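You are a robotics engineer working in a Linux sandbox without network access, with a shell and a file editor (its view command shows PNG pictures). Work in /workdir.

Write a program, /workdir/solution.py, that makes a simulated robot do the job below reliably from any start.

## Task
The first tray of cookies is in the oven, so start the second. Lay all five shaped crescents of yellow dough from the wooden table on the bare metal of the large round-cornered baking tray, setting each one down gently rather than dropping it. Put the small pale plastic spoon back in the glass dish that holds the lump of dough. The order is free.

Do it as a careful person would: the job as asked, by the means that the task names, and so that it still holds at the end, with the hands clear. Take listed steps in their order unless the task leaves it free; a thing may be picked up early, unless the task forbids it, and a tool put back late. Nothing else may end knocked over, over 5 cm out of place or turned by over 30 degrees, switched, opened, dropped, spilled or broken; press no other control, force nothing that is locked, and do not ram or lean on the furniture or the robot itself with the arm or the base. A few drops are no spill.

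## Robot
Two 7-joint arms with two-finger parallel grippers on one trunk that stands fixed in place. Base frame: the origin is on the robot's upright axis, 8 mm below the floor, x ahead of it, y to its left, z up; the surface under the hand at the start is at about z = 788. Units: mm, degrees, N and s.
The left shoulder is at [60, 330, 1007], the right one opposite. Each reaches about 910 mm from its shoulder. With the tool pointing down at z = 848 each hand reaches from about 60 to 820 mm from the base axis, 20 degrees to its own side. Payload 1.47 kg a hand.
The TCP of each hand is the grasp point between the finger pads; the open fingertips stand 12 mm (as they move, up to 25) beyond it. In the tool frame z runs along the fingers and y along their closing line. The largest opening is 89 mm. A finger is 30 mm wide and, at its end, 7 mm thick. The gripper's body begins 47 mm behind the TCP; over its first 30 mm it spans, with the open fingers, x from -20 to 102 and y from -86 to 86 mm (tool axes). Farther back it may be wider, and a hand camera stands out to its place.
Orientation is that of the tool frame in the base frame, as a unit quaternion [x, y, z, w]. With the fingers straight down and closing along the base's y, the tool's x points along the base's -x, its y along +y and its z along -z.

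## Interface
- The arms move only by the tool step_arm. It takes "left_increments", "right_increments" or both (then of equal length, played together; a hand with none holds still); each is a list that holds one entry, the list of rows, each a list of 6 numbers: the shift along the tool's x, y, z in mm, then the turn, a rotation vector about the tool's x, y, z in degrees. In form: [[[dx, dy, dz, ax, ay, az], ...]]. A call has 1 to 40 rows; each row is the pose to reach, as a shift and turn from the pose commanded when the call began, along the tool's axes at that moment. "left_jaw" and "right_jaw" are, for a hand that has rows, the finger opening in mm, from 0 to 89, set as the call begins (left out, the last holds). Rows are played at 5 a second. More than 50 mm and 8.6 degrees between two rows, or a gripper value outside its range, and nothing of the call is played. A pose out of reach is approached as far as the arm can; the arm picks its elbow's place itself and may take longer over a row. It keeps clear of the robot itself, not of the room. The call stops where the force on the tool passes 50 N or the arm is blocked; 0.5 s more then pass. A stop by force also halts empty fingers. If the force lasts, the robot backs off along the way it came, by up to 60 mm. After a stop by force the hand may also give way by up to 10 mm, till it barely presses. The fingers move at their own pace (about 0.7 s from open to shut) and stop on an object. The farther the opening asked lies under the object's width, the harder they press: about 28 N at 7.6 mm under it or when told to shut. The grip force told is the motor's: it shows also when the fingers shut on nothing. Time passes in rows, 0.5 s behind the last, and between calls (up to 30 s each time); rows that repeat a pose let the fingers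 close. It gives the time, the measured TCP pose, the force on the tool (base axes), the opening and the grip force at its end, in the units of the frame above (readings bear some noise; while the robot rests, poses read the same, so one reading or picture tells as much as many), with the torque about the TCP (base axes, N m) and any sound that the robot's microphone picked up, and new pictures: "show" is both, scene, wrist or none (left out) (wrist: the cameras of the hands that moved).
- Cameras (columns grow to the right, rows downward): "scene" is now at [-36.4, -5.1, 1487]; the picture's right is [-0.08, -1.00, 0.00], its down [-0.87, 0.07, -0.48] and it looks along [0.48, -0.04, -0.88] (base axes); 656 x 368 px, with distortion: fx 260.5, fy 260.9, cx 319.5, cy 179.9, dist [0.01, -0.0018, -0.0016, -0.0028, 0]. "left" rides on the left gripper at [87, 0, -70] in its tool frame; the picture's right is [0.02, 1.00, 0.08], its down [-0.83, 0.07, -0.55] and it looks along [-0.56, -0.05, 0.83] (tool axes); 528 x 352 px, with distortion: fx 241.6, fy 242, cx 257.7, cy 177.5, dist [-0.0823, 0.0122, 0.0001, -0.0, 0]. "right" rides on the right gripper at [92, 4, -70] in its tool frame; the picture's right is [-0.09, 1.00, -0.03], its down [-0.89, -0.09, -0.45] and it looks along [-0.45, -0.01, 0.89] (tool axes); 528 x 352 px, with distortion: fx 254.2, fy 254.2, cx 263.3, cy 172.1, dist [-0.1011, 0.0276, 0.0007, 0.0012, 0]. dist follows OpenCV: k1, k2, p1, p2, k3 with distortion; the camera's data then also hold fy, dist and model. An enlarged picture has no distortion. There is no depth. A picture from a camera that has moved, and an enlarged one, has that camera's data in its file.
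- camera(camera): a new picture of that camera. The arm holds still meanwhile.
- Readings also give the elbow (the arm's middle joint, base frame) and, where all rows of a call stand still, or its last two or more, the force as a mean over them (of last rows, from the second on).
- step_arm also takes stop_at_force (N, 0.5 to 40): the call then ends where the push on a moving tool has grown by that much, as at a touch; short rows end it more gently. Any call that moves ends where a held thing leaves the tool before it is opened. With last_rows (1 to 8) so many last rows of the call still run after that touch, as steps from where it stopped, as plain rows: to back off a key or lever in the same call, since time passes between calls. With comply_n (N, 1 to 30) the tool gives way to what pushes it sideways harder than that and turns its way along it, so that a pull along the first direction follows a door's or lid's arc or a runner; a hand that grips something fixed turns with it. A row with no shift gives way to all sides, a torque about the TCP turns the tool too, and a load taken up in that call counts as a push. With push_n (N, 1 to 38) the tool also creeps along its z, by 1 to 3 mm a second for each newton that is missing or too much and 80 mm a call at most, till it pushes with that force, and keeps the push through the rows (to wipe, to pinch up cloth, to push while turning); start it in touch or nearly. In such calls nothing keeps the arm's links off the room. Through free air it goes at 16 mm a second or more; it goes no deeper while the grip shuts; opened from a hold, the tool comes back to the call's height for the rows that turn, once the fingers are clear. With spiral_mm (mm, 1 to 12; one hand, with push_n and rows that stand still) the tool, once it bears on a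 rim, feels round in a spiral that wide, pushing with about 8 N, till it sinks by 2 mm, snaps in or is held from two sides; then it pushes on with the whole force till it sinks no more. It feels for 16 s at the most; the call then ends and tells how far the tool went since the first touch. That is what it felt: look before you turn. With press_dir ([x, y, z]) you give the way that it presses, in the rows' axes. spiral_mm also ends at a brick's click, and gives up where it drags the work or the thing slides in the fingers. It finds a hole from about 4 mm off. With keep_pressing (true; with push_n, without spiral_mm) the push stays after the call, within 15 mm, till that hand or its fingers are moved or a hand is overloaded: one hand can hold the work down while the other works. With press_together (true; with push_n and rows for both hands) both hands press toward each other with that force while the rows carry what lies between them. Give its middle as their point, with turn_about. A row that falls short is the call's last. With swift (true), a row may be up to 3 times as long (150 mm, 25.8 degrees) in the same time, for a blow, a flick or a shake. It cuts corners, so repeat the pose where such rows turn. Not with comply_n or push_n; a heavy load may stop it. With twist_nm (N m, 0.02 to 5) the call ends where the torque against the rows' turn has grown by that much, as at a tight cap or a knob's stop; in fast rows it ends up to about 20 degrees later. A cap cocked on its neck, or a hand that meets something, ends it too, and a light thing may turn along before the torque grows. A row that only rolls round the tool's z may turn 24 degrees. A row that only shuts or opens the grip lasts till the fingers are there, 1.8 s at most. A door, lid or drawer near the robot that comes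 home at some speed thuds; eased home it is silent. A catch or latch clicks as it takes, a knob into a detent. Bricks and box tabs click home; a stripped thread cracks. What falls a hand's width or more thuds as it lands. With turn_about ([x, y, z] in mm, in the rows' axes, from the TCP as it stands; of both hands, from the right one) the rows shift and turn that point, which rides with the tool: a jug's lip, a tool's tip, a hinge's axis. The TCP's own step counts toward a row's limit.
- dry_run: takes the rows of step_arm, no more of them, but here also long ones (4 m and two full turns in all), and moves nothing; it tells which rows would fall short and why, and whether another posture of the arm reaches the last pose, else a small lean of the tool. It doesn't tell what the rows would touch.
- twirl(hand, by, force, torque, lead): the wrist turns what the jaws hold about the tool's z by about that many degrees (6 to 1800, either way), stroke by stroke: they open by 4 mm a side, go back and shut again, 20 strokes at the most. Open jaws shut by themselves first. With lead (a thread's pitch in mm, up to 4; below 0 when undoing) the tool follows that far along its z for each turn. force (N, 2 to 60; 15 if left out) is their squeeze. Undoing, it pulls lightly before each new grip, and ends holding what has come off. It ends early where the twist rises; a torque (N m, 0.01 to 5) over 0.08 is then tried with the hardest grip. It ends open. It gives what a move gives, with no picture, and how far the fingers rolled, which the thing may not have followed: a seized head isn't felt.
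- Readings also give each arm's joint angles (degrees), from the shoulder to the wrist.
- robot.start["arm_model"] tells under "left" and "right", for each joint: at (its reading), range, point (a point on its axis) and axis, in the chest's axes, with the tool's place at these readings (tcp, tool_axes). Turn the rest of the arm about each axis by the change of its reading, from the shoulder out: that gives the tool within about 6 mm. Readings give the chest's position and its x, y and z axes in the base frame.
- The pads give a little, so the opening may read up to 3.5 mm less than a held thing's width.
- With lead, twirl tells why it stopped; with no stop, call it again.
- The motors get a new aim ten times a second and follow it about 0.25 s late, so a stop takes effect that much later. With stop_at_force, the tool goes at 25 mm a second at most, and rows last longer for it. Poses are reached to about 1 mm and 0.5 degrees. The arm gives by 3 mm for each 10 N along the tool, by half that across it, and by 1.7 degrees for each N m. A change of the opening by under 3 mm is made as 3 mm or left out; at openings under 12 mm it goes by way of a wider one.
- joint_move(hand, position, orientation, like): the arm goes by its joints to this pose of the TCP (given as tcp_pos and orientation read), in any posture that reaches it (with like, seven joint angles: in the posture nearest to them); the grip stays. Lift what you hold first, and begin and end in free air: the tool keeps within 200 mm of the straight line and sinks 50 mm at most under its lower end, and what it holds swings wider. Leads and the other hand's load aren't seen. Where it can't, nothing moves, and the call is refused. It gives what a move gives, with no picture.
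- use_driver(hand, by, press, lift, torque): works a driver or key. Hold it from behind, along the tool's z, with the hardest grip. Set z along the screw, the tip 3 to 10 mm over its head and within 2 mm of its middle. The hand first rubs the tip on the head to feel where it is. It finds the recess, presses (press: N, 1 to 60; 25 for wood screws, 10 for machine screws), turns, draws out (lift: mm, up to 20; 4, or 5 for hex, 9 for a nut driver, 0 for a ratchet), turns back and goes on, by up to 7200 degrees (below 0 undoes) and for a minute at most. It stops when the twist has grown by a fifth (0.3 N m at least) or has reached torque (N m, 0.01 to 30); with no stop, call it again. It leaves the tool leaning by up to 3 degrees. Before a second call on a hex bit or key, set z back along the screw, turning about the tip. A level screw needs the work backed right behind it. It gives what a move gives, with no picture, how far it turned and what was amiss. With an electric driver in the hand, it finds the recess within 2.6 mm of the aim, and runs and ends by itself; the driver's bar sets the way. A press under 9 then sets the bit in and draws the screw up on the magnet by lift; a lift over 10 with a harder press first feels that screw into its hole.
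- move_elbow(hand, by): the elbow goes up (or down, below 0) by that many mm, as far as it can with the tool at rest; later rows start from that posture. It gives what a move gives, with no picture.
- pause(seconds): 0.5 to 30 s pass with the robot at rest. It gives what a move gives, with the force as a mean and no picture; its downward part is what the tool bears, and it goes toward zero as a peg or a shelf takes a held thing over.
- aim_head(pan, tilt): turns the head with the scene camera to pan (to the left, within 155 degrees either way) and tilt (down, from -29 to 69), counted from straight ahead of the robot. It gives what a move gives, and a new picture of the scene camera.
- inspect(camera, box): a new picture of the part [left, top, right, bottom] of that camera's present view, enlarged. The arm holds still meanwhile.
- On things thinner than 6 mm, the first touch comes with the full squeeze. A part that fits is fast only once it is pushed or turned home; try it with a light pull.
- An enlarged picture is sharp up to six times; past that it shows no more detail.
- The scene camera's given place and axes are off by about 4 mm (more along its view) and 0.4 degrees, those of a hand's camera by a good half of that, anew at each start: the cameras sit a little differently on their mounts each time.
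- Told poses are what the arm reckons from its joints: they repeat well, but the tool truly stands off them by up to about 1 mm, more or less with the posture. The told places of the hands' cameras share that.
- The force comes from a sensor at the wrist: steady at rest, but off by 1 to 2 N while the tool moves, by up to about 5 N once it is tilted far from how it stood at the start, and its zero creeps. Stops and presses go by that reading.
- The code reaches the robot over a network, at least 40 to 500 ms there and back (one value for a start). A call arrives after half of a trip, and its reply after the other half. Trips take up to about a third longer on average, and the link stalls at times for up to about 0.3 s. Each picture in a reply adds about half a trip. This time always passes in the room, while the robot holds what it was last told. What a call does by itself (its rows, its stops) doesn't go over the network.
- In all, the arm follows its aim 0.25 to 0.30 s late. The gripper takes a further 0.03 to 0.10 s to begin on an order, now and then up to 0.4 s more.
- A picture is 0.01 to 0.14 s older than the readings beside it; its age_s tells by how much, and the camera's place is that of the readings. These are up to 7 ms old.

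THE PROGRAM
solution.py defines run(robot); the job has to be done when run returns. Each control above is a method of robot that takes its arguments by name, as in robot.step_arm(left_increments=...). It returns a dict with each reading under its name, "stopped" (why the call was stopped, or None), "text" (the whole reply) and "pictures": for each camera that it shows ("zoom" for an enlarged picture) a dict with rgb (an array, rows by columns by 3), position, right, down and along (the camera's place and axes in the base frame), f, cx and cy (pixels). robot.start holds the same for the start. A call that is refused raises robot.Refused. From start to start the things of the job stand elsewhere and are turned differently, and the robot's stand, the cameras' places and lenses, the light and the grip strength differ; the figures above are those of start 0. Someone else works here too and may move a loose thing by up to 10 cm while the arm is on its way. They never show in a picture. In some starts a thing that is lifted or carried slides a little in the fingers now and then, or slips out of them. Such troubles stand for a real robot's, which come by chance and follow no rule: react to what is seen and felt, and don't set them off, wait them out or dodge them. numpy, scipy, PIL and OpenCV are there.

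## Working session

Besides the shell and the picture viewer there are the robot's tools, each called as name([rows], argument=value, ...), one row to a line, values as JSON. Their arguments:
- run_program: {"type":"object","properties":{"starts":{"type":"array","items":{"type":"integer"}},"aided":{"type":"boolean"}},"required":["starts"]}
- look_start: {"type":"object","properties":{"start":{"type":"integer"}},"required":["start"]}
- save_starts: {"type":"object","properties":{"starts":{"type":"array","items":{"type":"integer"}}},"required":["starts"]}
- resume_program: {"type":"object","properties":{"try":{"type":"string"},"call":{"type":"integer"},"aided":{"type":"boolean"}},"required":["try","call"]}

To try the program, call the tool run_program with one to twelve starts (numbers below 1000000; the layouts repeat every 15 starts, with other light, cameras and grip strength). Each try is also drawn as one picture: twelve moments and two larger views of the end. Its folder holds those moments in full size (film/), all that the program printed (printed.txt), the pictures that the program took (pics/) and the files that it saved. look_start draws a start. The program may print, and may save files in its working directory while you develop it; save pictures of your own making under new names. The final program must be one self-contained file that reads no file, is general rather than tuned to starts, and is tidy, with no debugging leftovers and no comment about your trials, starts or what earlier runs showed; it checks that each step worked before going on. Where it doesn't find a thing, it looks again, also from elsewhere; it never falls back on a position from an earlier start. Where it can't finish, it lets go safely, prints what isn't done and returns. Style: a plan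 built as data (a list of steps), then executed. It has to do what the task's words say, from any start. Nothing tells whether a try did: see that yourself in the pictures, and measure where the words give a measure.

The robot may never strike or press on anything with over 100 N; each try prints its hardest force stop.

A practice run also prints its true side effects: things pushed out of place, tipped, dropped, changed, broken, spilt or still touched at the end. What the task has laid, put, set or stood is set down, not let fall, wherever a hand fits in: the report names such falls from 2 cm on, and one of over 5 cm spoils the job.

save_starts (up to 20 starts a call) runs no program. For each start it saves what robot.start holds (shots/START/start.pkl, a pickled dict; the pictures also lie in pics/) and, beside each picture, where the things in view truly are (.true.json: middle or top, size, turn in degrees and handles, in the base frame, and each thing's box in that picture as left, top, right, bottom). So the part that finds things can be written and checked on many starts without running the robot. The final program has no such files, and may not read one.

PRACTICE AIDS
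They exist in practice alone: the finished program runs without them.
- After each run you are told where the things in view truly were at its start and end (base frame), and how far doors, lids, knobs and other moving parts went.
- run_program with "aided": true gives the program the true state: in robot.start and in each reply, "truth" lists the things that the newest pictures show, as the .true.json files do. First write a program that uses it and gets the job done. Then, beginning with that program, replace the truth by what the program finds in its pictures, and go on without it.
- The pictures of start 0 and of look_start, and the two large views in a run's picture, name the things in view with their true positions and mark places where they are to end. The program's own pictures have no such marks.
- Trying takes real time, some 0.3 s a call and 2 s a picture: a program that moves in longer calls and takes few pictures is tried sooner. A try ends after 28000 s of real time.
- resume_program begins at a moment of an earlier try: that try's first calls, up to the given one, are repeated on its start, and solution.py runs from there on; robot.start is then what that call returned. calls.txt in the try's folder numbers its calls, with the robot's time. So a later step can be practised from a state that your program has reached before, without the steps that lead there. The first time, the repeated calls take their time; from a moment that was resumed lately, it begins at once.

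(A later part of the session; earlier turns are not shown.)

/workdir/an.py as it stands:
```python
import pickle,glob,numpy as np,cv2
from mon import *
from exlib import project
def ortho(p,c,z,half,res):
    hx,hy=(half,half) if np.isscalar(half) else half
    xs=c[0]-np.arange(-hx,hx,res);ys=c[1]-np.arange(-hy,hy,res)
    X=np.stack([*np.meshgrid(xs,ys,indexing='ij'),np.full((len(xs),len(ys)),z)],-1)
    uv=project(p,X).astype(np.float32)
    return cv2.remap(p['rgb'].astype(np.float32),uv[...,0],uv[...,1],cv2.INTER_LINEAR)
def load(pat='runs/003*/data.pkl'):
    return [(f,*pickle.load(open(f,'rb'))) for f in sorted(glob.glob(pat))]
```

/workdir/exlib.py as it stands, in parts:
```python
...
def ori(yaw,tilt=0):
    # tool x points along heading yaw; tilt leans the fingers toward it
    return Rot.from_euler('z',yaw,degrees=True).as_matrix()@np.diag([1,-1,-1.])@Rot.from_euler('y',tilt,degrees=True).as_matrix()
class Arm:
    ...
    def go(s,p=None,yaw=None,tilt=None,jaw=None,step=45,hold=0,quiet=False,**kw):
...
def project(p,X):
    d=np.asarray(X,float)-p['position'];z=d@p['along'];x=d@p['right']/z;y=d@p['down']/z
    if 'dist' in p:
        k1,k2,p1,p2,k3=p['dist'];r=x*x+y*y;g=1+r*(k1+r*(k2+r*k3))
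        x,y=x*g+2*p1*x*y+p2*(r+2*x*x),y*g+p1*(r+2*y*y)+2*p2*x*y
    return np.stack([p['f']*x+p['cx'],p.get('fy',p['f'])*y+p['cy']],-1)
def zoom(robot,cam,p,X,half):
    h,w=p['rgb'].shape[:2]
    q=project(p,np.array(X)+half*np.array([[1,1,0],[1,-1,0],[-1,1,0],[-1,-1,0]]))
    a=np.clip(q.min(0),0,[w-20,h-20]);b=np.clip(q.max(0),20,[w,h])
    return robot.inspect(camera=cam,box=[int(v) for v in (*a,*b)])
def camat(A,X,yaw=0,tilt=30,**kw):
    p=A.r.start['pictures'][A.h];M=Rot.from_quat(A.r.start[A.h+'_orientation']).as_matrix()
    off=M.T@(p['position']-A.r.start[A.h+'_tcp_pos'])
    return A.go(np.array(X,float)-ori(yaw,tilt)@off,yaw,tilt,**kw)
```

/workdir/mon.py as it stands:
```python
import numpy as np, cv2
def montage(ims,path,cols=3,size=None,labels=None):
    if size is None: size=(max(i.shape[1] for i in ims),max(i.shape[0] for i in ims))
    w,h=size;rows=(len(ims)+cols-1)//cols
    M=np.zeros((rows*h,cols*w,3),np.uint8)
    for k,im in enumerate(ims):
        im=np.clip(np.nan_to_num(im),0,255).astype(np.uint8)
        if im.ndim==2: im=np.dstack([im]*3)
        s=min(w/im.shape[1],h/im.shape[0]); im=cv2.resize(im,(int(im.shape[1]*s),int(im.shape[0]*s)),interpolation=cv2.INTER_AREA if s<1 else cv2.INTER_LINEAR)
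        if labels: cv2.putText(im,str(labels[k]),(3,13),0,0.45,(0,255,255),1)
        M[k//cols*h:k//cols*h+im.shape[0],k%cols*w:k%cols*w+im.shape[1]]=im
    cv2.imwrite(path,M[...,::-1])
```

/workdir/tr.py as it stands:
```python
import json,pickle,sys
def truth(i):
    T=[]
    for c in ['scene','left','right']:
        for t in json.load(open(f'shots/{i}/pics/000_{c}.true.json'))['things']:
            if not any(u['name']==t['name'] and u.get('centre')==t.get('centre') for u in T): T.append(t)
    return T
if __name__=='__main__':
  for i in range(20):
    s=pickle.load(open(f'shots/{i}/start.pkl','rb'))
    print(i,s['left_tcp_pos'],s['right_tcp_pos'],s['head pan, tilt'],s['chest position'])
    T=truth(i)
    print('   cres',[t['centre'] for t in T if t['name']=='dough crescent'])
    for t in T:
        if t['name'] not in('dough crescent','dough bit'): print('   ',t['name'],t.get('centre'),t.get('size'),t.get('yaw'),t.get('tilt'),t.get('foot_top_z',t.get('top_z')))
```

View /workdir/v/m0.png

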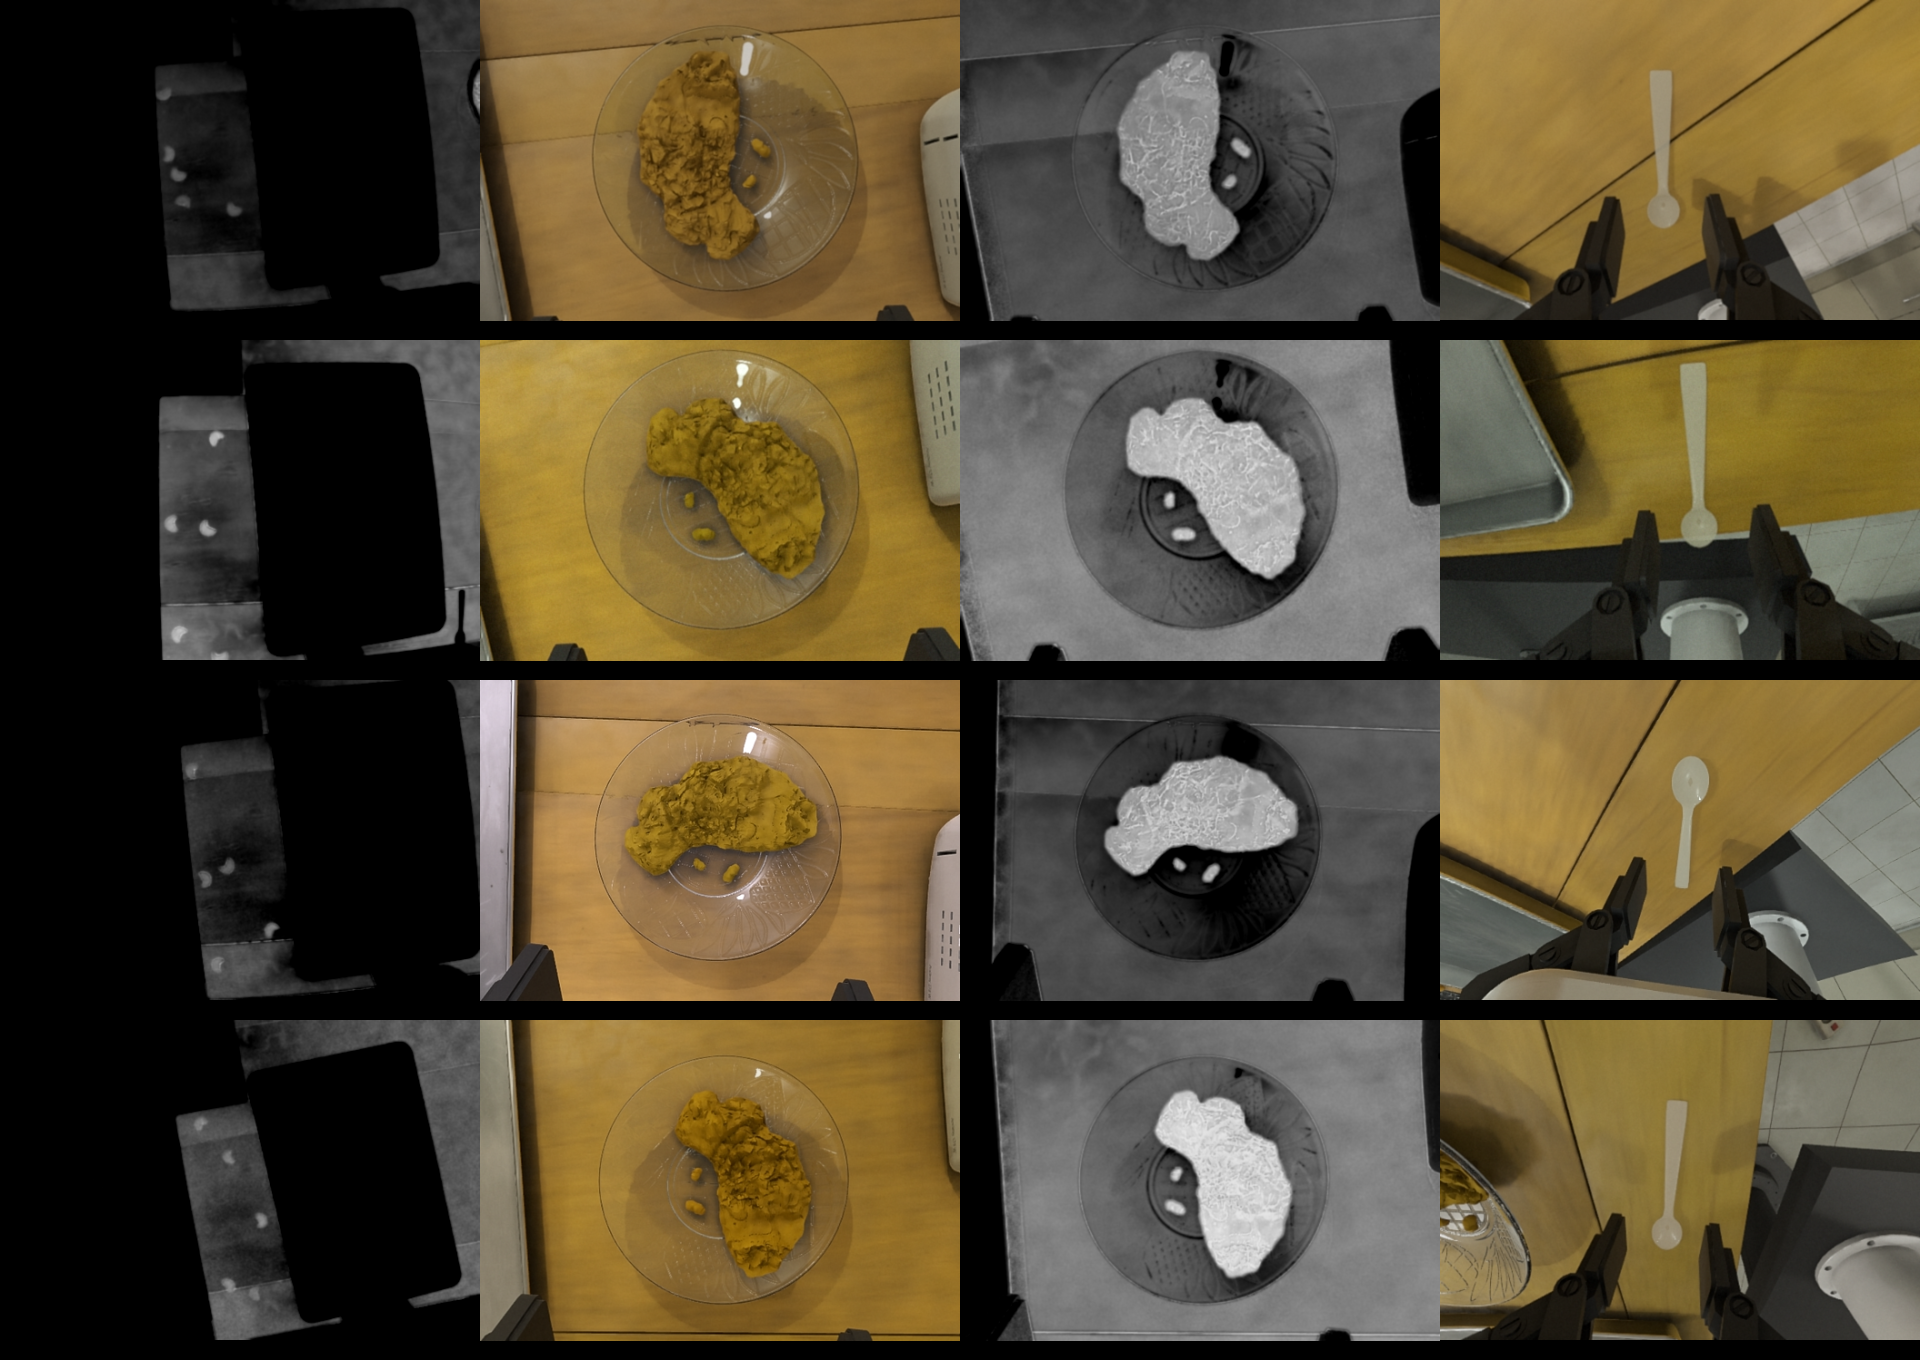

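save_starts(starts=[20,21,22,23,24,25,26,27,28,29,30,31,32,33,34,35,36,37,38,39])

```text
shots/20: start.pkl, pics/000_scene.true.json, pics/000_right.true.json, pics/000_left.true.json
shots/21: start.pkl, pics/000_scene.true.json, pics/000_right.true.json, pics/000_left.true.json
shots/22: start.pkl, pics/000_scene.true.json, pics/000_right.true.json, pics/000_left.true.json
shots/23: start.pkl, pics/000_scene.true.json, pics/000_right.true.json, pics/000_left.true.json
shots/24: start.pkl, pics/000_scene.true.json, pics/000_right.true.json, pics/000_left.true.json
shots/25: start.pkl, pics/000_scene.true.json, pics/000_right.true.json, pics/000_left.true.json
shots/26: start.pkl, pics/000_scene.true.json, pics/000_right.true.json, pics/000_left.true.json
shots/27: start.pkl, pics/000_scene.true.json, pics/000_right.true.json, pics/000_left.true.json
shots/28: start.pkl, pics/000_scene.true.json, pics/000_right.true.json, pics/000_left.true.json
shots/29: start.pkl, pics/000_scene.true.json, pics/000_right.true.json, pics/000_left.true.json
shots/30: start.pkl, pics/000_scene.true.json, pics/000_right.true.json, pics/000_left.true.json
shots/31: start.pkl, pics/000_scene.true.json, pics/000_right.true.json, pics/000_left.true.json
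shots/32: start.pkl, pics/000_scene.true.json, pics/000_right.true.json, pics/000_left.true.json
shots/33: start.pkl, pics/000_scene.true.json, pics/000_right.true.json, pics/000_left.true.json
shots/34: start.pkl, pics/000_scene.true.json, pics/000_right.true.json, pics/000_left.true.json
shots/35: start.pkl, pics/000_scene.true.json, pics/000_right.true.json, pics/000_left.true.json
shots/36: start.pkl, pics/000_scene.true.json, pics/000_right.true.json, pics/000_left.true.json
shots/37: start.pkl, pics/000_scene.true.json, pics/000_right.true.json, pics/000_left.true.json
shots/38: start.pkl, pics/000_scene.true.json, pics/000_right.true.json, pics/000_left.true.json
shots/39: start.pkl, pics/000_scene.true.json, pics/000_right.true.json, pics/000_left.true.json
```

save_starts(starts=[40,41,42,43,44,45,46,47,48,49,50,51,52,53,54,55,56,57,58,59])

```text
shots/40: start.pkl, pics/000_scene.true.json, pics/000_right.true.json, pics/000_left.true.json
shots/41: start.pkl, pics/000_scene.true.json, pics/000_right.true.json, pics/000_left.true.json
shots/42: start.pkl, pics/000_scene.true.json, pics/000_right.true.json, pics/000_left.true.json
shots/43: start.pkl, pics/000_scene.true.json, pics/000_right.true.json, pics/000_left.true.json
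shots/44: start.pkl, pics/000_scene.true.json, pics/000_right.true.json, pics/000_left.true.json
shots/45: start.pkl, pics/000_scene.true.json, pics/000_right.true.json, pics/000_left.true.json
shots/46: start.pkl, pics/000_scene.true.json, pics/000_right.true.json, pics/000_left.true.json
shots/47: start.pkl, pics/000_scene.true.json, pics/000_right.true.json, pics/000_left.true.json
shots/48: start.pkl, pics/000_scene.true.json, pics/000_right.true.json, pics/000_left.true.json
shots/49: start.pkl, pics/000_scene.true.json, pics/000_right.true.json, pics/000_left.true.json
shots/50: start.pkl, pics/000_scene.true.json, pics/000_right.true.json, pics/000_left.true.json
shots/51: start.pkl, pics/000_scene.true.json, pics/000_right.true.json, pics/000_left.true.json
shots/52: start.pkl, pics/000_scene.true.json, pics/000_right.true.json, pics/000_left.true.json
shots/53: start.pkl, pics/000_scene.true.json, pics/000_right.true.json, pics/000_left.true.json
shots/54: start.pkl, pics/000_scene.true.json, pics/000_right.true.json, pics/000_left.true.json
shots/55: start.pkl, pics/000_scene.true.json, pics/000_right.true.json, pics/000_left.true.json
shots/56: start.pkl, pics/000_scene.true.json, pics/000_right.true.json, pics/000_left.true.json
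shots/57: start.pkl, pics/000_scene.true.json, pics/000_right.true.json, pics/000_left.true.json
shots/58: start.pkl, pics/000_scene.true.json, pics/000_right.true.json, pics/000_left.true.json
shots/59: start.pkl, pics/000_scene.true.json, pics/000_right.true.json, pics/000_left.true.json
```

```bash
cd /workdir; python - <<'E'
from an import *
from tr import truth
rows=[]
for i in range(60):
    s=pickle.load(open(f'shots/{i}/start.pkl','rb'));T=truth(i)
    for cam in('left','right','scene'):
        im=cv2.GaussianBlur(s['pictures'][cam]['rgb'].astype(np.float32),(0,0),1)
        S=(im[...,1]-im[...,2])/(im[...,1]+8)
        m=(S>.3)&(im[...,0]>70)
        tr=[t for t in T if 'tray' in t['name']][0]
        o=ortho(s['pictures'][cam],tr['centre'],tr['centre'][2]-12,150,3).reshape(-1,3);o=o[o[:,1]>60]
        st=np.median((o[:,1]-o[:,2])/(o[:,1]+8)) if len(o)>50 else 0
        if m.sum()>2000: rows.append((cam,i,*np.percentile(S[m],[15,50,95]).round(2),np.median(im[m],0).round(),round(float(st),2)))
for cam in('left','right','scene'):
    r=sorted([x for x in rows if x[0]==cam],key=lambda x:x[3])
    for x in r[:4]+r[-5:]:print(*x)
    print('tray',min(x[-1] for x in r),max(x[-1] for x in r),'dark',min((x[5][1],x[1]) for x in r))
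for i in (0,15,30,45,1,16,31,46):
    print(i,[(round(max(np.linalg.norm(np.subtract(a,b)) for a in t['corners'] for b in t['corners'])),t['top_z']) for t in truth(i) if 'cres' in t['name']],[t['size'] for t in truth(i) if 'size' in t])
J=np.array([[*pickle.load(open(f'shots/{i}/start.pkl','rb'))[k]] for i in range(60) for k in ['left_joint angles','right_joint angles']]);print(J.min(0),J.max(0),np.abs(J[:,6]).min())
for k in ['left_tcp_pos','right_tcp_pos','left_orientation','right_orientation']:
    J=np.array([pickle.load(open(f'shots/{i}/start.pkl','rb'))[k] for i in range(60)]);print(J.min(0),J.max(0))
E
```

```text
left 34 0.31 0.36 0.44 [102.  80.  48.] -0.02
left 6 0.34 0.38 0.52 [137. 114.  64.] 0.0
left 19 0.32 0.38 0.48 [116.  87.  51.] 0.01
left 52 0.32 0.38 0.46 [129.  93.  52.] 0.0
left 53 0.47 0.53 0.64 [148. 119.  47.] 0.17
left 24 0.44 0.54 0.62 [138. 108.  45.] 0.04
left 30 0.44 0.54 0.63 [104.  82.  33.] 0.02
left 15 0.48 0.56 0.67 [119.  92.  35.] 0.07
left 39 0.47 0.58 0.66 [131.  99.  37.] 0.08
tray -0.05 0.17 dark (np.float32(70.0), 22)
right 5 0.35 0.41 0.5 [142. 110.  62.] -0.01
right 36 0.36 0.42 0.5 [146. 107.  57.] -0.02
right 37 0.35 0.42 0.53 [125.  93.  48.] -0.05
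right 19 0.36 0.43 0.52 [127.  85.  45.] -0.01
right 11 0.5 0.58 0.67 [117.  90.  35.] 0.15
right 21 0.5 0.58 0.65 [127.  96.  36.] 0.09
right 49 0.49 0.58 0.66 [131.  97.  37.] 0.09
right 22 0.51 0.59 0.69 [89. 65. 22.] 0.08
right 12 0.5 0.6 0.69 [145. 120.  44.] 0.06
tray -0.06 0.15 dark (np.float32(65.0), 22)
scene 41 0.35 0.38 0.45 [118.  85.  49.] -0.07
scene 54 0.34 0.38 0.44 [144. 105.  61.] -0.01
scene 5 0.35 0.4 0.47 [140. 109.  62.] -0.02
scene 16 0.35 0.41 0.47 [117.  83.  45.] -0.01
scene 2 0.45 0.58 0.65 [156. 119.  45.] 0.09
scene 9 0.45 0.58 0.67 [121.  95.  35.] -0.0
scene 49 0.48 0.59 0.67 [132. 105.  39.] 0.06
scene 24 0.47 0.6 0.67 [139. 116.  42.] 0.06
scene 12 0.49 0.61 0.69 [148. 114.  40.] 0.07
tray -0.07 0.13 dark (np.float32(72.0), 38)
0 [(31, 801.0), (31, 801.0), (30, 801.0), (31, 801.0), (31, 801.0)] [[400.0, 600.0, 30.0], [132.0, 27.0, 8.0], [229.0, 229.0, 43.0]]
15 [(31, 801.0), (32, 801.0), (30, 801.0), (31, 801.0), (31, 801.0)] [[400.0, 600.0, 30.0], [132.0, 27.0, 8.0], [229.0, 229.0, 43.0]]
30 [(31, 801.0), (31, 801.0), (30, 801.0), (31, 801.0), (31, 801.0)] [[400.0, 600.0, 30.0], [132.0, 27.0, 8.0], [229.0, 229.0, 43.0]]
45 [(31, 801.0), (32, 801.0), (30, 801.0), (31, 801.0), (31, 801.0)] [[400.0, 600.0, 30.0], [132.0, 27.0, 8.0], [229.0, 229.0, 43.0]]
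1 [(31, 792.0), (31, 792.0), (31, 792.0), (31, 792.0), (30, 792.0)] [[400.0, 600.0, 30.0], [132.0, 27.0, 8.0], [229.0, 229.0, 43.0]]
16 [(31, 792.0), (31, 792.0), (31, 792.0), (31, 792.0), (30, 792.0)] [[400.0, 600.0, 30.0], [132.0, 27.0, 8.0], [229.0, 229.0, 43.0]]
31 [(31, 792.0), (31, 792.0), (31, 792.0), (31, 792.0), (30, 792.0)] [[400.0, 600.0, 30.0], [132.0, 27.0, 8.0], [229.0, 229.0, 43.0]]
46 [(31, 792.0), (31, 792.0), (31, 792.0), (31, 792.0), (30, 792.0)] [[400.0, 600.0, 30.0], [132.0, 27.0, 8.0], [229.0, 229.0, 43.0]]
[ -94.1  -51.6  -71.4   84.9  -42.4   73.4 -160.3] [105.8   8.9  50.3 127.9  27.8  97.7 164.6] 116.2
[ 292.2   88.1 1022.1] [ 519.3  667.8 1149.5]
[ 346.1 -263.4 1029.4] [ 460.1  -34.5 1149.2]
[-0.004  1.    -0.002 -0.001] [0.003 1.    0.002 0.002]
[-0.002  1.    -0.002 -0.001] [0.002 1.    0.001 0.002]
```

```bash
cd /workdir; python - <<'E'
s=open('exlib.py').read()
s=s.replace("SH={","import builtins\ndef print(*a):\n    with open('log.txt','a') as f: builtins.print(*a,file=f)\nSH={")
s+='''
def ortho(p,c,z,half,res):
    a=np.arange(-half,half,res)
    X=np.stack([*np.meshgrid(c[0]+a,c[1]+a),np.full((len(a),len(a)),z)],-1)
    uv=project(p,X).astype(np.float32)
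    return cv2.remap(p['rgb'].astype(np.float32),uv[...,0],uv[...,1],cv2.INTER_LINEAR),X[...,:2]
def outline(p,c,z):
    im,X=ortho(p,c,z,32,.25);im=cv2.GaussianBlur(im,(0,0),1.5)
    S=(im[...,1]-im[...,2])/(im[...,1]+8)
    hi=np.percentile(S,95);bg=max(np.percentile(S,65),hi*.4)
    m=cv2.morphologyEx((S>(hi+bg)/2).astype(np.uint8),cv2.MORPH_OPEN,np.ones((5,5)))
    n,l,st,_=cv2.connectedComponentsWithStats(m)
    P=X[l==1+np.argmax(st[1:,4])]
    a=np.arange(-90,90,2.);U=np.stack([-np.sin(np.radians(a)),np.cos(np.radians(a))]);w=np.ptp(P@U,axis=0)
    return P,a[np.argmin(w)],w.min(),w.max(),len(P)/16
'''
open('exlib.py','w').write(s)
E
cat > ex3.py <<'E'
def run(robot):
    L=Arm(robot,'left');R=Arm(robot,'right')
    T=robot.start['truth']
    get=lambda n:[t for t in T if n in t['name']]
    tray=get('tray')[0]; z0=tray['foot_top_z'][0]
    off={607:0,613:90,551:45}[int(tray['centre'][0])]
    camat(R,[500,-450,z0+400],quiet=True);camat(L,[500,250,z0+300],quiet=True)
    D=[]
    def look(x,y,yaw,z):
        p=L.go([x,y,z0+80],yaw,0,jaw=55,show='wrist',quiet=True)['pictures']['left']
        p=zoom(robot,'left',p,[x,y,z0],40)['pictures']['zoom'];D.append(ortho(p,[x,y],z,32,.25)[0])
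        return outline(p,[x,y],z)
    for k,(c,sq) in enumerate(zip(get('crescent'),(1,2,3,4,5.5))):
        x,y,_=c['centre']
        P,yaw,w,l,A=look(x,y,0,z0+6);D.pop();x,y=P.mean(0);yaw=(yaw+off+90)%180-90
        P,_,w,l,A=look(x,y,yaw,z0+6)
        M=ori(yaw)[:2,:2];Q=P@M;g=np.ptp(Q[:,1]);x,y=M@[Q[:,0].mean(),(Q[:,1].min()+Q[:,1].max())/2]
        L.go([x,y,z0+27],jaw=g+14,step=15,quiet=True)
        t=L.o['clock'];L.go(jaw=g-sq,hold=1,quiet=True);w1=(L.rd['width'],L.rd['grasp_force'],round(L.o['clock']-t,1),(L.p-[x,y,z0]).round(1))
        L.go([x,y,z0+68],step=10,quiet=True)
        X,Y=tray['centre'][0]-160+70*k,tray['centre'][1]+60
        o=L.go([X,Y,z0+68],0,show='wrist',quiet=True);p=o['pictures']['left']
        D.append(zoom(robot,'left',p,[X,Y,z0+48],30)['pictures']['zoom']['rgb'])
        held=[np.round(t['centre']-L.p,1) for t in o['truth'] if 'cres' in t['name'] and t['centre'][2]>z0+20]
        L.go([X,Y,z0+38],step=10,quiet=True)
        L.go([X,Y,z0+22],step=1,stop_at_force=2,quiet=True);zz=L.p[2]-z0
        L.go(L.p+[0,0,1],jaw=g+12,hold=2,quiet=True)
        P2,_,w2,l2,A2=look(X,Y,0,z0+9)
        print(off,'sq',sq,'g %.1f'%g,w1,'held',held,'before %.1f %.1f %.0f after %.1f %.1f %.0f'%(w,l,A,w2,l2,A2),'err',(P.mean(0)-c['centre'][:2]).round(1),'z %.1f'%zz)
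    pickle.dump(D,open('data.pkl','wb'))
E
cat exlib.py ex3.py > solution.py
```

```text
(no output)
```

run_program(starts=[0,1,2], aided=true)

```text
start 0: the program ran to its end; ended at 129 s after 72 calls; force stops 0; side effects: none; picture: runs/006_start0/film.png
truly, at the start (base frame, mm): dough crescent middle [520.0, 373.0, 794.0]; round-cornered baking tray middle [607.0, 6.0, 803.0], turned -84.0 degrees; dough crescent middle [541.0, 276.0, 794.0]; dough crescent middle [751.0, 257.0, 794.0]; dough crescent middle [601.0, 291.0, 794.0]; dough crescent middle [359.0, 350.0, 794.0]; plastic spoon middle [332.0, -398.0, 790.0], turned -85.0 degrees; glass dish middle [535.0, -388.0, 810.0], turned -72.0 degrees; dough bit middle [506.0, -369.0, 798.0]; dough bit middle [540.0, -362.0, 797.0]; dough lump middle [548.0, -410.0, 808.0]
truly, at the end (base frame, mm): dough crescent middle [520.0, 373.0, 794.0]; round-cornered baking tray middle [607.0, 6.0, 803.0], turned -84.0 degrees; dough crescent middle [541.0, 278.0, 794.0]; dough crescent middle [752.0, 258.0, 794.0]; dough crescent middle [657.0, 75.0, 797.0]; dough crescent middle [729.0, 75.0, 797.0]; plastic spoon middle [332.0, -398.0, 790.0], turned -85.0 degrees; glass dish middle [535.0, -388.0, 810.0], turned -72.0 degrees; dough lump middle [548.0, -410.0, 808.0]; dough bit middle [506.0, -369.0, 798.0]; dough bit middle [540.0, -362.0, 797.0]; hand mixer middle [692.0, -652.0, 863.0], turned -83.0 degrees

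start 1: the program ran to its end; ended at 139 s after 72 calls; force stops 0; side effects: none; picture: runs/006_start1/film.png
truly, at the start (base frame, mm): dough crescent middle [576.0, 409.0, 785.0]; round-cornered baking tray middle [613.0, 21.0, 794.0], turned 98.0 degrees; dough crescent middle [528.0, 388.0, 785.0]; dough crescent middle [455.0, 261.0, 785.0]; dough crescent middle [710.0, 428.0, 785.0]; dough crescent middle [472.0, 375.0, 785.0]; plastic spoon middle [416.0, -414.0, 781.0], turned -32.0 degrees; glass dish middle [748.0, -378.0, 801.0], turned 77.0 degrees
truly, at the end (base frame, mm): dough crescent middle [506.0, 175.0, 788.0]; round-cornered baking tray middle [613.0, 21.0, 794.0], turned 98.0 degrees; dough crescent middle [528.0, 390.0, 785.0]; dough crescent middle [510.0, 190.0, 796.0]; dough crescent middle [708.0, 429.0, 785.0]; dough crescent middle [735.0, 82.0, 788.0]; plastic spoon middle [416.0, -414.0, 781.0], turned -32.0 degrees; glass dish middle [748.0, -378.0, 801.0], turned 77.0 degrees; hand mixer middle [703.0, -615.0, 854.0], turned -80.0 degrees; dough bit middle [731.0, -399.0, 788.0]; dough lump middle [748.0, -353.0, 799.0]; dough bit middle [763.0, -410.0, 789.0]

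start 2: the program ran to its end; ended at 104 s after 72 calls; force stops 0; side effects: none; picture: runs/006_start2/film.png
truly, at the start (base frame, mm): dough crescent middle [322.0, 303.0, 791.0]; round-cornered baking tray middle [551.0, -17.0, 801.0], turned -81.0 degrees; dough crescent middle [476.0, 212.0, 791.0]; dough crescent middle [631.0, 282.0, 791.0]; dough crescent middle [719.0, 345.0, 791.0]; dough crescent middle [295.0, 243.0, 791.0]; plastic spoon middle [316.0, -455.0, 788.0], turned -91.0 degrees; glass dish middle [541.0, -422.0, 807.0], turned -80.0 degrees
truly, at the end (base frame, mm): dough crescent middle [320.0, 303.0, 791.0]; round-cornered baking tray middle [551.0, -17.0, 801.0], turned -81.0 degrees; dough crescent middle [475.0, 213.0, 791.0]; dough crescent middle [640.0, 299.0, 792.0]; dough crescent middle [600.0, 45.0, 794.0]; dough crescent middle [296.0, 243.0, 792.0]; plastic spoon middle [316.0, -455.0, 788.0], turned -91.0 degrees; glass dish middle [541.0, -422.0, 807.0], turned -80.0 degrees; dough lump middle [551.0, -445.0, 805.0]; dough bit middle [515.0, -398.0, 796.0]; dough bit middle [549.0, -396.0, 795.0]; mixer speed slider middle [695.0, -664.0, 940.0], slid to 0.0 (shut 0.0, open 24.0); hand mixer middle [667.0, -670.0, 861.0], turned -80.0 degrees
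truly, parts that move: mixer speed slider slides from 0 (shut) to 24 (open) mm: 0 at the start, 0 to 0 on the way, 0 at the end
```

```bash
cd /workdir; R=$(ls runs | tail -1 | cut -c1-3); cat runs/$R*/log.txt; python - <<E
from an import *
ims=[]
for f in sorted(glob.glob('runs/$R*/data.pkl')):
    D=pickle.load(open(f,'rb'));ims+=D
montage(ims,'v/m0.png',15,(130,130))
E
```

```text
0 sq 1 g 23.2 (22.1, 0.0, 1.5, array([ 0.1, -0.6, 26.5])) held [] before 23.2 34.5 570 after 7.8 11.3 44 err [-0.3  1.7] z 28.8
0 sq 2 g 23.0 (20.7, 0.1, 1.5, array([-0.4,  0.6, 27.1])) held [] before 23.0 33.9 566 after 4.8 13.3 42 err [0.9 1.4] z 28.8
0 sq 3 g 22.8 (20.0, 0.0, 1.5, array([-1.1,  0.3, 27. ])) held [] before 22.8 33.0 546 after 6.8 11.3 42 err [ 3.3 -0.1] z 28.5
0 sq 4 g 23.3 (18.9, 0.0, 1.6, array([-0.1,  0.2, 26.5])) held [array([ -0.1,   1.1, -21.6])] before 23.3 34.1 571 after 22.0 33.1 523 err [2.2 1.2] z 28.9
0 sq 5.5 g 24.6 (18.9, 0.1, 1.5, array([ 0. ,  0.7, 27.6])) held [array([  0.8,   0.9, -22.6])] before 23.8 35.0 557 after 20.6 32.0 493 err [1.7 1.2] z 28.9
90 sq 1 g 31.8 (30.8, 0.1, 1.6, array([ 0.2, -0.3, 26.9])) held [] before 25.6 32.5 589 after 21.8 35.7 394 err [-1.4  0.7] z 28.5
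90 sq 2 g 31.8 (29.9, 0.0, 1.8, array([ 0.4,  0.7, 28. ])) held [] before 25.7 32.6 591 after 11.2 35.9 247 err [1.5 1.1] z 28.6
90 sq 3 g 31.0 (27.9, 0.0, 1.7, array([-0.2, -0.2, 26.8])) held [] before 25.5 31.1 569 after 6.0 21.0 98 err [1.5 0.6] z 28.8
90 sq 4 g 31.8 (27.3, 0.1, 2.1, array([ 0.1,  0.4, 25.8])) held [] before 26.1 32.9 596 after 26.8 69.0 868 err [-0.   1.5] z 28.8
90 sq 5.5 g 31.6 (26.4, 0.1, 1.6, array([-1.3,  0.1, 28. ])) held [array([  3.1,   0.6, -23.1])] before 22.7 31.7 536 after 21.6 29.6 470 err [-0.3  0.4] z 28.7
45 sq 1 g 30.0 (28.8, 0.1, 1.2, array([-0.3,  0.2, 27. ])) held [] before 24.8 33.7 564 after 24.5 34.5 378 err [-3.1  1.5] z 27.8
45 sq 2 g 30.3 (28.1, 0.1, 1.5, array([ 0. , -0.5, 27.3])) held [] before 24.8 34.0 582 after 20.8 35.9 434 err [-2.4  2.1] z 27.7
45 sq 3 g 28.1 (24.8, 0.0, 1.4, array([-0.9,  0.1, 27. ])) held [] before 21.9 32.1 502 after 15.4 18.7 143 err [-1.1  1.4] z 28.0
45 sq 4 g 29.5 (25.9, 0.1, 1.2, array([ 0.8, -0.1, 26.2])) held [array([ -2.6,   1.9, -23.6])] before 22.8 33.6 546 after 22.6 32.5 518 err [1.4 1.1] z 28.0
45 sq 5.5 g 29.2 (23.9, 0.1, 1.8, array([-0.4, -0.3, 27.2])) held [] before 21.9 32.9 524 after 10.6 12.8 68 err [-0.3  1.6] z 28.1
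```

View /workdir/v/m0.png

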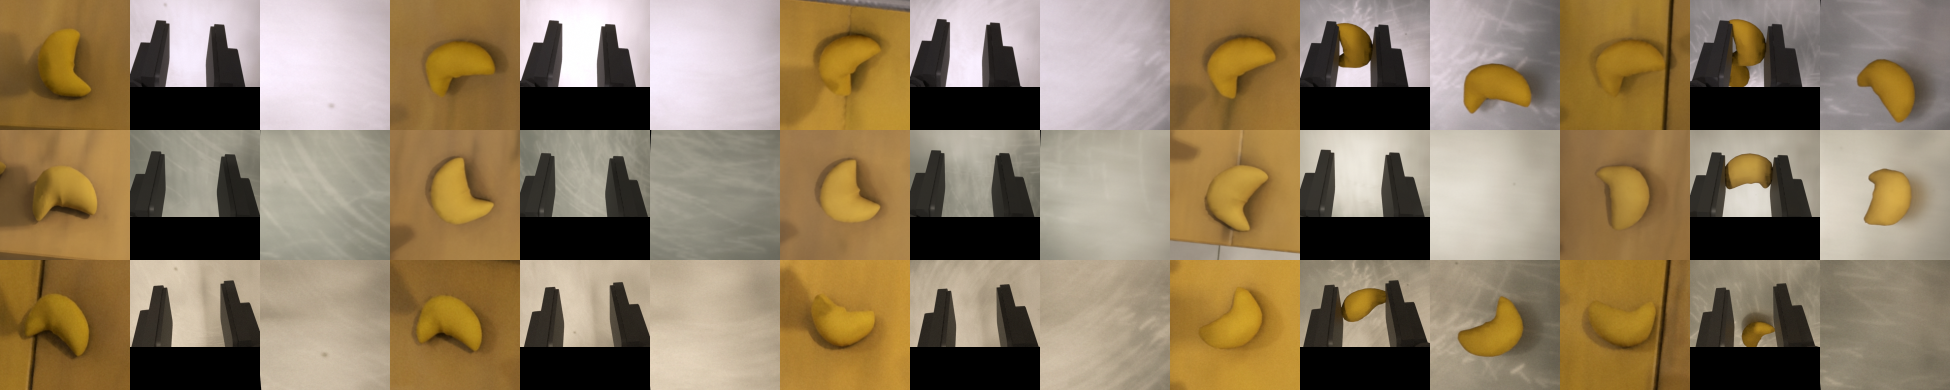

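```bash
cd /workdir; mkdir -p src; cat > src/a_head.py <<'E'
"""Lay the five dough crescents on the baking tray and put the spoon back in the glass dish.

Things are found in pictures that are laid flat on the table's plane. The cue is how
yellow a place is: dough most, then wood, then glass over wood, and metal or plastic least.
Heights are found by touch. Units are mm, degrees and N, in the base frame.
"""
from dataclasses import dataclass

import cv2
import numpy as np
from scipy.spatial.transform import Rotation

# The robot.
SHOULDERS = {"left": np.array([60.0, 330.0, 1007.0]), "right": np.array([60.0, -330.0, 1007.0])}
STRETCH = 640.0         # shoulder to wrist, with the arm nearly straight
WRIST_ASIDE = 76.0      # the wrist's distance from the tool's axis
WRIST_BEHIND = 273.0    # the wrist's distance behind the fingertips
TIP = 25.5              # the nearly shut fingertips stand this far beyond the TCP
WIDE_OPEN = 89.0
CAMERA_LEAN = 30.0      # with the fingers leaning ahead so far, the hand's camera looks down
TOUCH_FORCE = 3.5

E
cat > src/b_hand.py <<'E'

class Trouble(Exception):
    """A step has not worked as it should."""


# ---------------------------------------------------------------- geometry

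def unit(heading):
    return np.array([np.cos(np.radians(heading)), np.sin(np.radians(heading))])


def heading_of(vector):
    return float(np.degrees(np.arctan2(vector[1], vector[0])))


def axes(heading):
    """The columns are the directions along and across a heading."""
    return np.column_stack([unit(heading), unit(heading + 90)])


def at(xy, z):
    return np.array([xy[0], xy[1], z], float)


def distance(a, b):
    return float(np.hypot(a[0] - b[0], a[1] - b[1]))


def tool_axes(yaw, lean):
    """Fingers down with the camera toward yaw, then leant by the level vector lean."""
    leaning = Rotation.from_rotvec([lean[1], -lean[0], 0.0], degrees=True)
    return (leaning * Rotation.from_euler("xz", [180.0, yaw], degrees=True)).as_matrix()


def project(picture, points):
    """The pixels at which points of the base frame appear."""
    rays = np.asarray(points, float) - picture["position"]
    depth = np.maximum(rays @ picture["along"], 1.0)
    x = np.clip(rays @ picture["right"] / depth, -2.0, 2.0)
    y = np.clip(rays @ picture["down"] / depth, -1.5, 1.5)
    k1, k2, p1, p2, k3 = picture.get("dist", np.zeros(5))
    r2 = x * x + y * y
    gain = 1 + r2 * (k1 + r2 * (k2 + r2 * k3))
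    u = x * gain + 2 * p1 * x * y + p2 * (r2 + 2 * x * x)
    v = y * gain + 2 * p2 * x * y + p1 * (r2 + 2 * y * y)
    return np.stack([picture["f"] * u + picture["cx"],
                     picture.get("fy", picture["f"]) * v + picture["cy"]], axis=-1)


# ---------------------------------------------------------------- the hands

class Hand:
    """One arm with its camera. A pose is the fingertips' place, a yaw and a lean."""

    def __init__(self, robot, side):
        self.robot, self.side = robot, side
        self.shoulder = SHOULDERS[side]
        self.tcp, self.frame = self._measured(robot.start)
        self.lean = np.zeros(2)
        # The yaw is counted on from the side on which the last joint has room to turn.
        roll = robot.start[side + "_joint angles"][6] * robot.start["arm_model"][side]["axis"][6][2]
        self.yaw = roll + (heading_of(self.frame[:, 0]) - roll + 180) % 360 - 180
        self.camera = self.frame.T @ (robot.start["pictures"][side]["position"] - self.tip)
        self.camera_error = np.zeros(3)
        self.reading = robot.start
        self.picture = None

    def _measured(self, reply):
        return (np.array(reply[self.side + "_tcp_pos"], float),
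                Rotation.from_quat(reply[self.side + "_orientation"]).as_matrix())

    @property
    def tip(self):
        return self.tcp + TIP * self.frame[:, 2]

    @property
    def opening(self):
        return self.reading[self.side + "_width"]

    def lean_for(self, tip):
        """The least outward lean with which the fingertips reach a place."""
        out = np.asarray(tip) - self.shoulder
        for angle in np.arange(0.0, 30.0, 0.5):
            cos, sin = unit(angle)
            wrist = (np.hypot(out[0], out[1]) - WRIST_BEHIND * sin - WRIST_ASIDE * cos,
                     out[2] + WRIST_BEHIND * cos - WRIST_ASIDE * sin)
            if np.hypot(*wrist) <= STRETCH:
                return angle * unit(heading_of(out))
        raise Trouble(f"the {self.side} hand can't reach {np.round(tip)}")

    def yaw_along(self, heading, place):
        """The one of the two yaws along a line that has the camera away from the shoulder."""
        outward = heading_of(np.asarray(place)[:2] - self.shoulder[:2])
        return outward + (heading - outward + 90) % 180 - 90

    def _rows(self, tip, yaw, lean, stride):
        turn = np.hypot(yaw - self.yaw, np.linalg.norm(lean - self.lean))
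        count = int(np.clip(np.ceil(max(np.linalg.norm(tip - self.tip) / stride, turn / 7.5)), 1, 40))
        rows = []
        for part in np.arange(1, count + 1) / count:
            frame = tool_axes(self.yaw + part * (yaw - self.yaw), self.lean + part * (lean - self.lean))
            tcp = self.tip + part * (tip - self.tip) - TIP * frame[:, 2]
            turn = Rotation.from_matrix(self.frame.T @ frame).as_rotvec(degrees=True)
            rows.append([*(self.frame.T @ (tcp - self.tcp)).tolist(), *turn.tolist()])
        return rows

    def _play(self, rows, **options):
        """Play rows and keep track of the pose. Tells whether the last row was reached."""
        self.reading = self.robot.step_arm(**{self.side + "_increments": [rows]}, **options)
        self.picture = None
        aim = self.tcp + self.frame @ rows[-1][:3]
        aim_frame = self.frame @ Rotation.from_rotvec(rows[-1][3:], degrees=True).as_matrix()
        tcp, frame = self._measured(self.reading)
        twist = Rotation.from_matrix(frame @ aim_frame.T).as_rotvec(degrees=True)
        reached = not self.reading["stopped"] and np.linalg.norm(tcp - aim) < 5 and np.linalg.norm(twist) < 3
        # Readings scatter about the commanded pose, so they only nudge the reckoning.
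        trust = 0.3 if reached else 1.0
        self.tcp = aim + trust * (tcp - aim)
        self.frame = Rotation.from_rotvec(trust * twist, degrees=True).as_matrix() @ aim_frame
        fingers = self.frame[:, 2]
        self.lean = np.degrees(np.arccos(min(1.0, -fingers[2]))) * unit(heading_of(fingers))
        self.yaw -= rows[-1][5]
        left_over = tool_axes(self.yaw, self.lean).T @ self.frame[:, 0]
        self.yaw -= heading_of(left_over)
        return reached

    def move(self, tip, yaw=None, lean=None, jaw=None, stride=40.0, **options):
        """Go straight to a pose; what is left out stays. Tells whether the hand got there."""
        yaw = self.yaw if yaw is None else yaw
        lean = self.lean if lean is None else np.asarray(lean, float)
        if jaw is not None:
            options[self.side + "_jaw"] = float(jaw)
        return self._play(self._rows(np.asarray(tip, float), yaw, lean, stride), **options)

    def set_jaw(self, opening):
        self._play([[0.0] * 6], **{self.side + "_jaw": float(opening)})

    def feel_down(self, xy, lowest):
        """Sink slowly till something is touched. Gives the fingertips' height there, or None."""
        self.move(at(xy, lowest), stride=1.5, stop_at_force=TOUCH_FORCE)
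        return self.tip[2] if self.reading["stopped"] else None

    def _corrected(self, picture):
        return {**picture, "position": picture["position"] - self.frame @ self.camera_error}

    def look(self):
        """The picture from where the hand stands."""
        if self.picture is None:
            self.picture = self._corrected(self.robot.camera(camera=self.side)["pictures"][self.side])
        return self.picture

    def look_at(self, point, radius):
        """An enlarged picture of the surroundings of a point."""
        whole = self.look()
        size = np.array(whole["rgb"].shape[1::-1])
        pixels = project(whole, [point + at(radius * unit(a), 0) for a in range(0, 360, 30)])
        low = np.clip(pixels.min(axis=0), 0, size - 24)
        high = np.clip(pixels.max(axis=0), low + 24, size)
        reply = self.robot.inspect(camera=self.side, box=[int(v) for v in (*low, *high)])
        return self._corrected(reply["pictures"]["zoom"])

    def look_down(self, place):
        """Bring the camera to a place, looking down, and give its picture."""
        lean = np.array([CAMERA_LEAN, 0.0])
        self.move(place - tool_axes(0.0, lean) @ self.camera, 0.0, lean, WIDE_OPEN)
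        return self.look()

E
python - <<'E'
s=open('exlib.py').read()
open('exvis.py','w').write("import builtins,pickle\ndef print(*a):\n    with open('log.txt','a') as f: builtins.print(*a,file=f)\n"+s[s.index('def ortho'):])
E
cat > ex4.py <<'E'
def run(robot):
    L=Hand(robot,'left');R=Hand(robot,'right')
    T=robot.start['truth']
    get=lambda n:[t for t in T if n in t['name']]
    tray=get('tray')[0]; z0=tray['foot_top_z'][0]
    side={607:0,613:15,551:0,558:10}[int(tray['centre'][0])]
    R.look_down(at([560,-450],z0+480));L.look_down(at([560,250],z0+450))
    for H in (L,R):
        print(H.reading[H.side+'_elbow'],H.reading[H.side+'_joint angles'],H.yaw,H.lean)
        o=robot.move_elbow(hand=H.side,by=200);print(o[H.side+'_elbow'],o[H.side+'_joint angles'],o['text'].split('\n')[-1])
    D=[]
    def look(xy,yaw,z):
        L.move(at(xy,z0+55),yaw,[0,0],55)
        p=L.look_at(at(xy,z0+6),40);D.append(ortho(p,xy,z,32,.25)[0])
        return outline(p,xy,z)
    c=np.array(get('crescent')[1]['centre'][:2])
    a,b,m=[look(c,y,z0+6)[0].mean(0) for y in(-90,90,0)];D.clear()
    L.camera_error=tool_axes(90,[0,0]).T@at((b-a)/2,0);print('cal',L.camera_error,(a+b)/2-c,tool_axes(0,[0,0]).T@at(m-(a+b)/2,0))
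    if side==15:
        for r in (710,720,750,790):
            tip=at(L.shoulder[:2]+r*unit(-10),z0);l=L.lean_for(tip)
            for k in (0,1.5,3):
                o=robot.dry_run(left_increments=[L._rows(tip,0,l-k*unit(-10),45)]);print(r,np.linalg.norm(l)-k,o['text'][-250:])
        print(list(o))
    def held():
        o=robot.camera(camera='left');return [np.round(L.frame.T@(t['centre']-L.tip),0).tolist() for t in o['truth'] if 'cres' in t['name'] and t['centre'][2]>z0+20]
    for k,(c,sq) in enumerate(zip(get('crescent'),(4.5,5.5,6.5,7.5,8.5))):
        xy=c['centre'][:2]
        P,yaw,w,l,A=look(xy,0,z0+6);D.pop();xy=P.mean(0)
        P,_,w,l,A=look(xy,yaw,z0+6)
        M=axes(yaw);Q=P@M;g=np.ptp(Q[:,1]);xy=M@((Q.min(0)+Q.max(0))/2)
        d=unit(yaw+90);d=d*np.sign(d[0]);lean=side*d;s=np.sin(np.radians(side))
        L.move(at(xy,z0+25),lean=lean,jaw=g+8,stride=15)
        z=L.feel_down(xy,z0-4)
        L.move(at(xy,z+.8))
        if side:
            L.move(at(xy,z+.8-4*s),jaw=g);
        L.set_jaw(g-sq);w1=L.opening
        L.move(at(xy,z0+44),stride=10);h=[held()]
        X=[tray['centre'][0]+100-70*k,tray['centre'][1]+60]
        L.move(at(X,z0+44),0,[0,0],stride=25);h.append(held())
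        for j in range(2): L.move(at(X,z0+90),stride=48);L.move(at(X,z0+44),stride=48)
        robot.pause(seconds=8);h.append(held())
        D.append(L.look_at(L.tip,30)['rgb'])
        L.move(at(X,z0+12),stride=10)
        zz=L.feel_down(X,z0-3)
        L.move(at(X,zz+.8),jaw=g+8)
        P2,_,w2,l2,A2=look(X,0,z0+9)
        print(side,'sq',sq,'g %.1f'%g,w1,'held',h,'before %.1f %.1f %.0f after %.1f %.1f %.0f'%(w,l,A,w2,l2,A2),'err',(P.mean(0)-c['centre'][:2]).round(1),'z %.1f %.1f'%(z-z0,zz-z0))
    L.look_down(at([560,250],z0+450))
    E=[]
    o=robot.camera(camera='right');T=o['truth']+T
    s=get('spoon')[0];xy=np.array(s['centre'][:2]);dish=np.array(get('glass')[0]['centre'][:2]);lump=np.array(get('lump')[0]['centre'][:2])
    R.move(at(xy,z0+60),R.yaw_along(s['yaw'],xy),[0,0],30);R.move(at(xy,z0+10),stride=15)
    z=R.feel_down(xy,z0-4);R.move(at(xy,z+.8));R.set_jaw(4);print('spoon',z-z0,R.opening,R.reading['right_grasp_force'])
    R.move(at(xy,z0+58),stride=12);E.append(R.look());print(R.opening,R.reading['right_grasp_force'])
    u=heading_of(dish-lump);X=dish+45*unit(u)
    R.move(at(X,z0+58),R.yaw_along(u+90,X),R.lean_for(at(X,z0+58)),stride=25);E.append(R.look())
    z=R.feel_down(X,z0);print('touch',z-z0,R.opening,R.reading['right_wrist_force']);E.append(R.look())
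    print([t for t in robot.camera(camera='right')['truth'] if 'spoon' in t['name']])
    R.set_jaw(20);R.move(at(X,z0+80),stride=10);E.append(R.look())
    R.look_down(at(dish-[30,0],z0+380));E.append(R.look_at(at(dish,z0+30),130))
    print([t for t in robot.camera(camera='right')['truth'] if 'spoon' in t['name'] or 'hand mixer' in t['name']])
    pickle.dump((D,E),open('data.pkl','wb'))
E
cat src/a_head.py src/b_hand.py exvis.py ex4.py > solution.py
```

```text
(no output)
```

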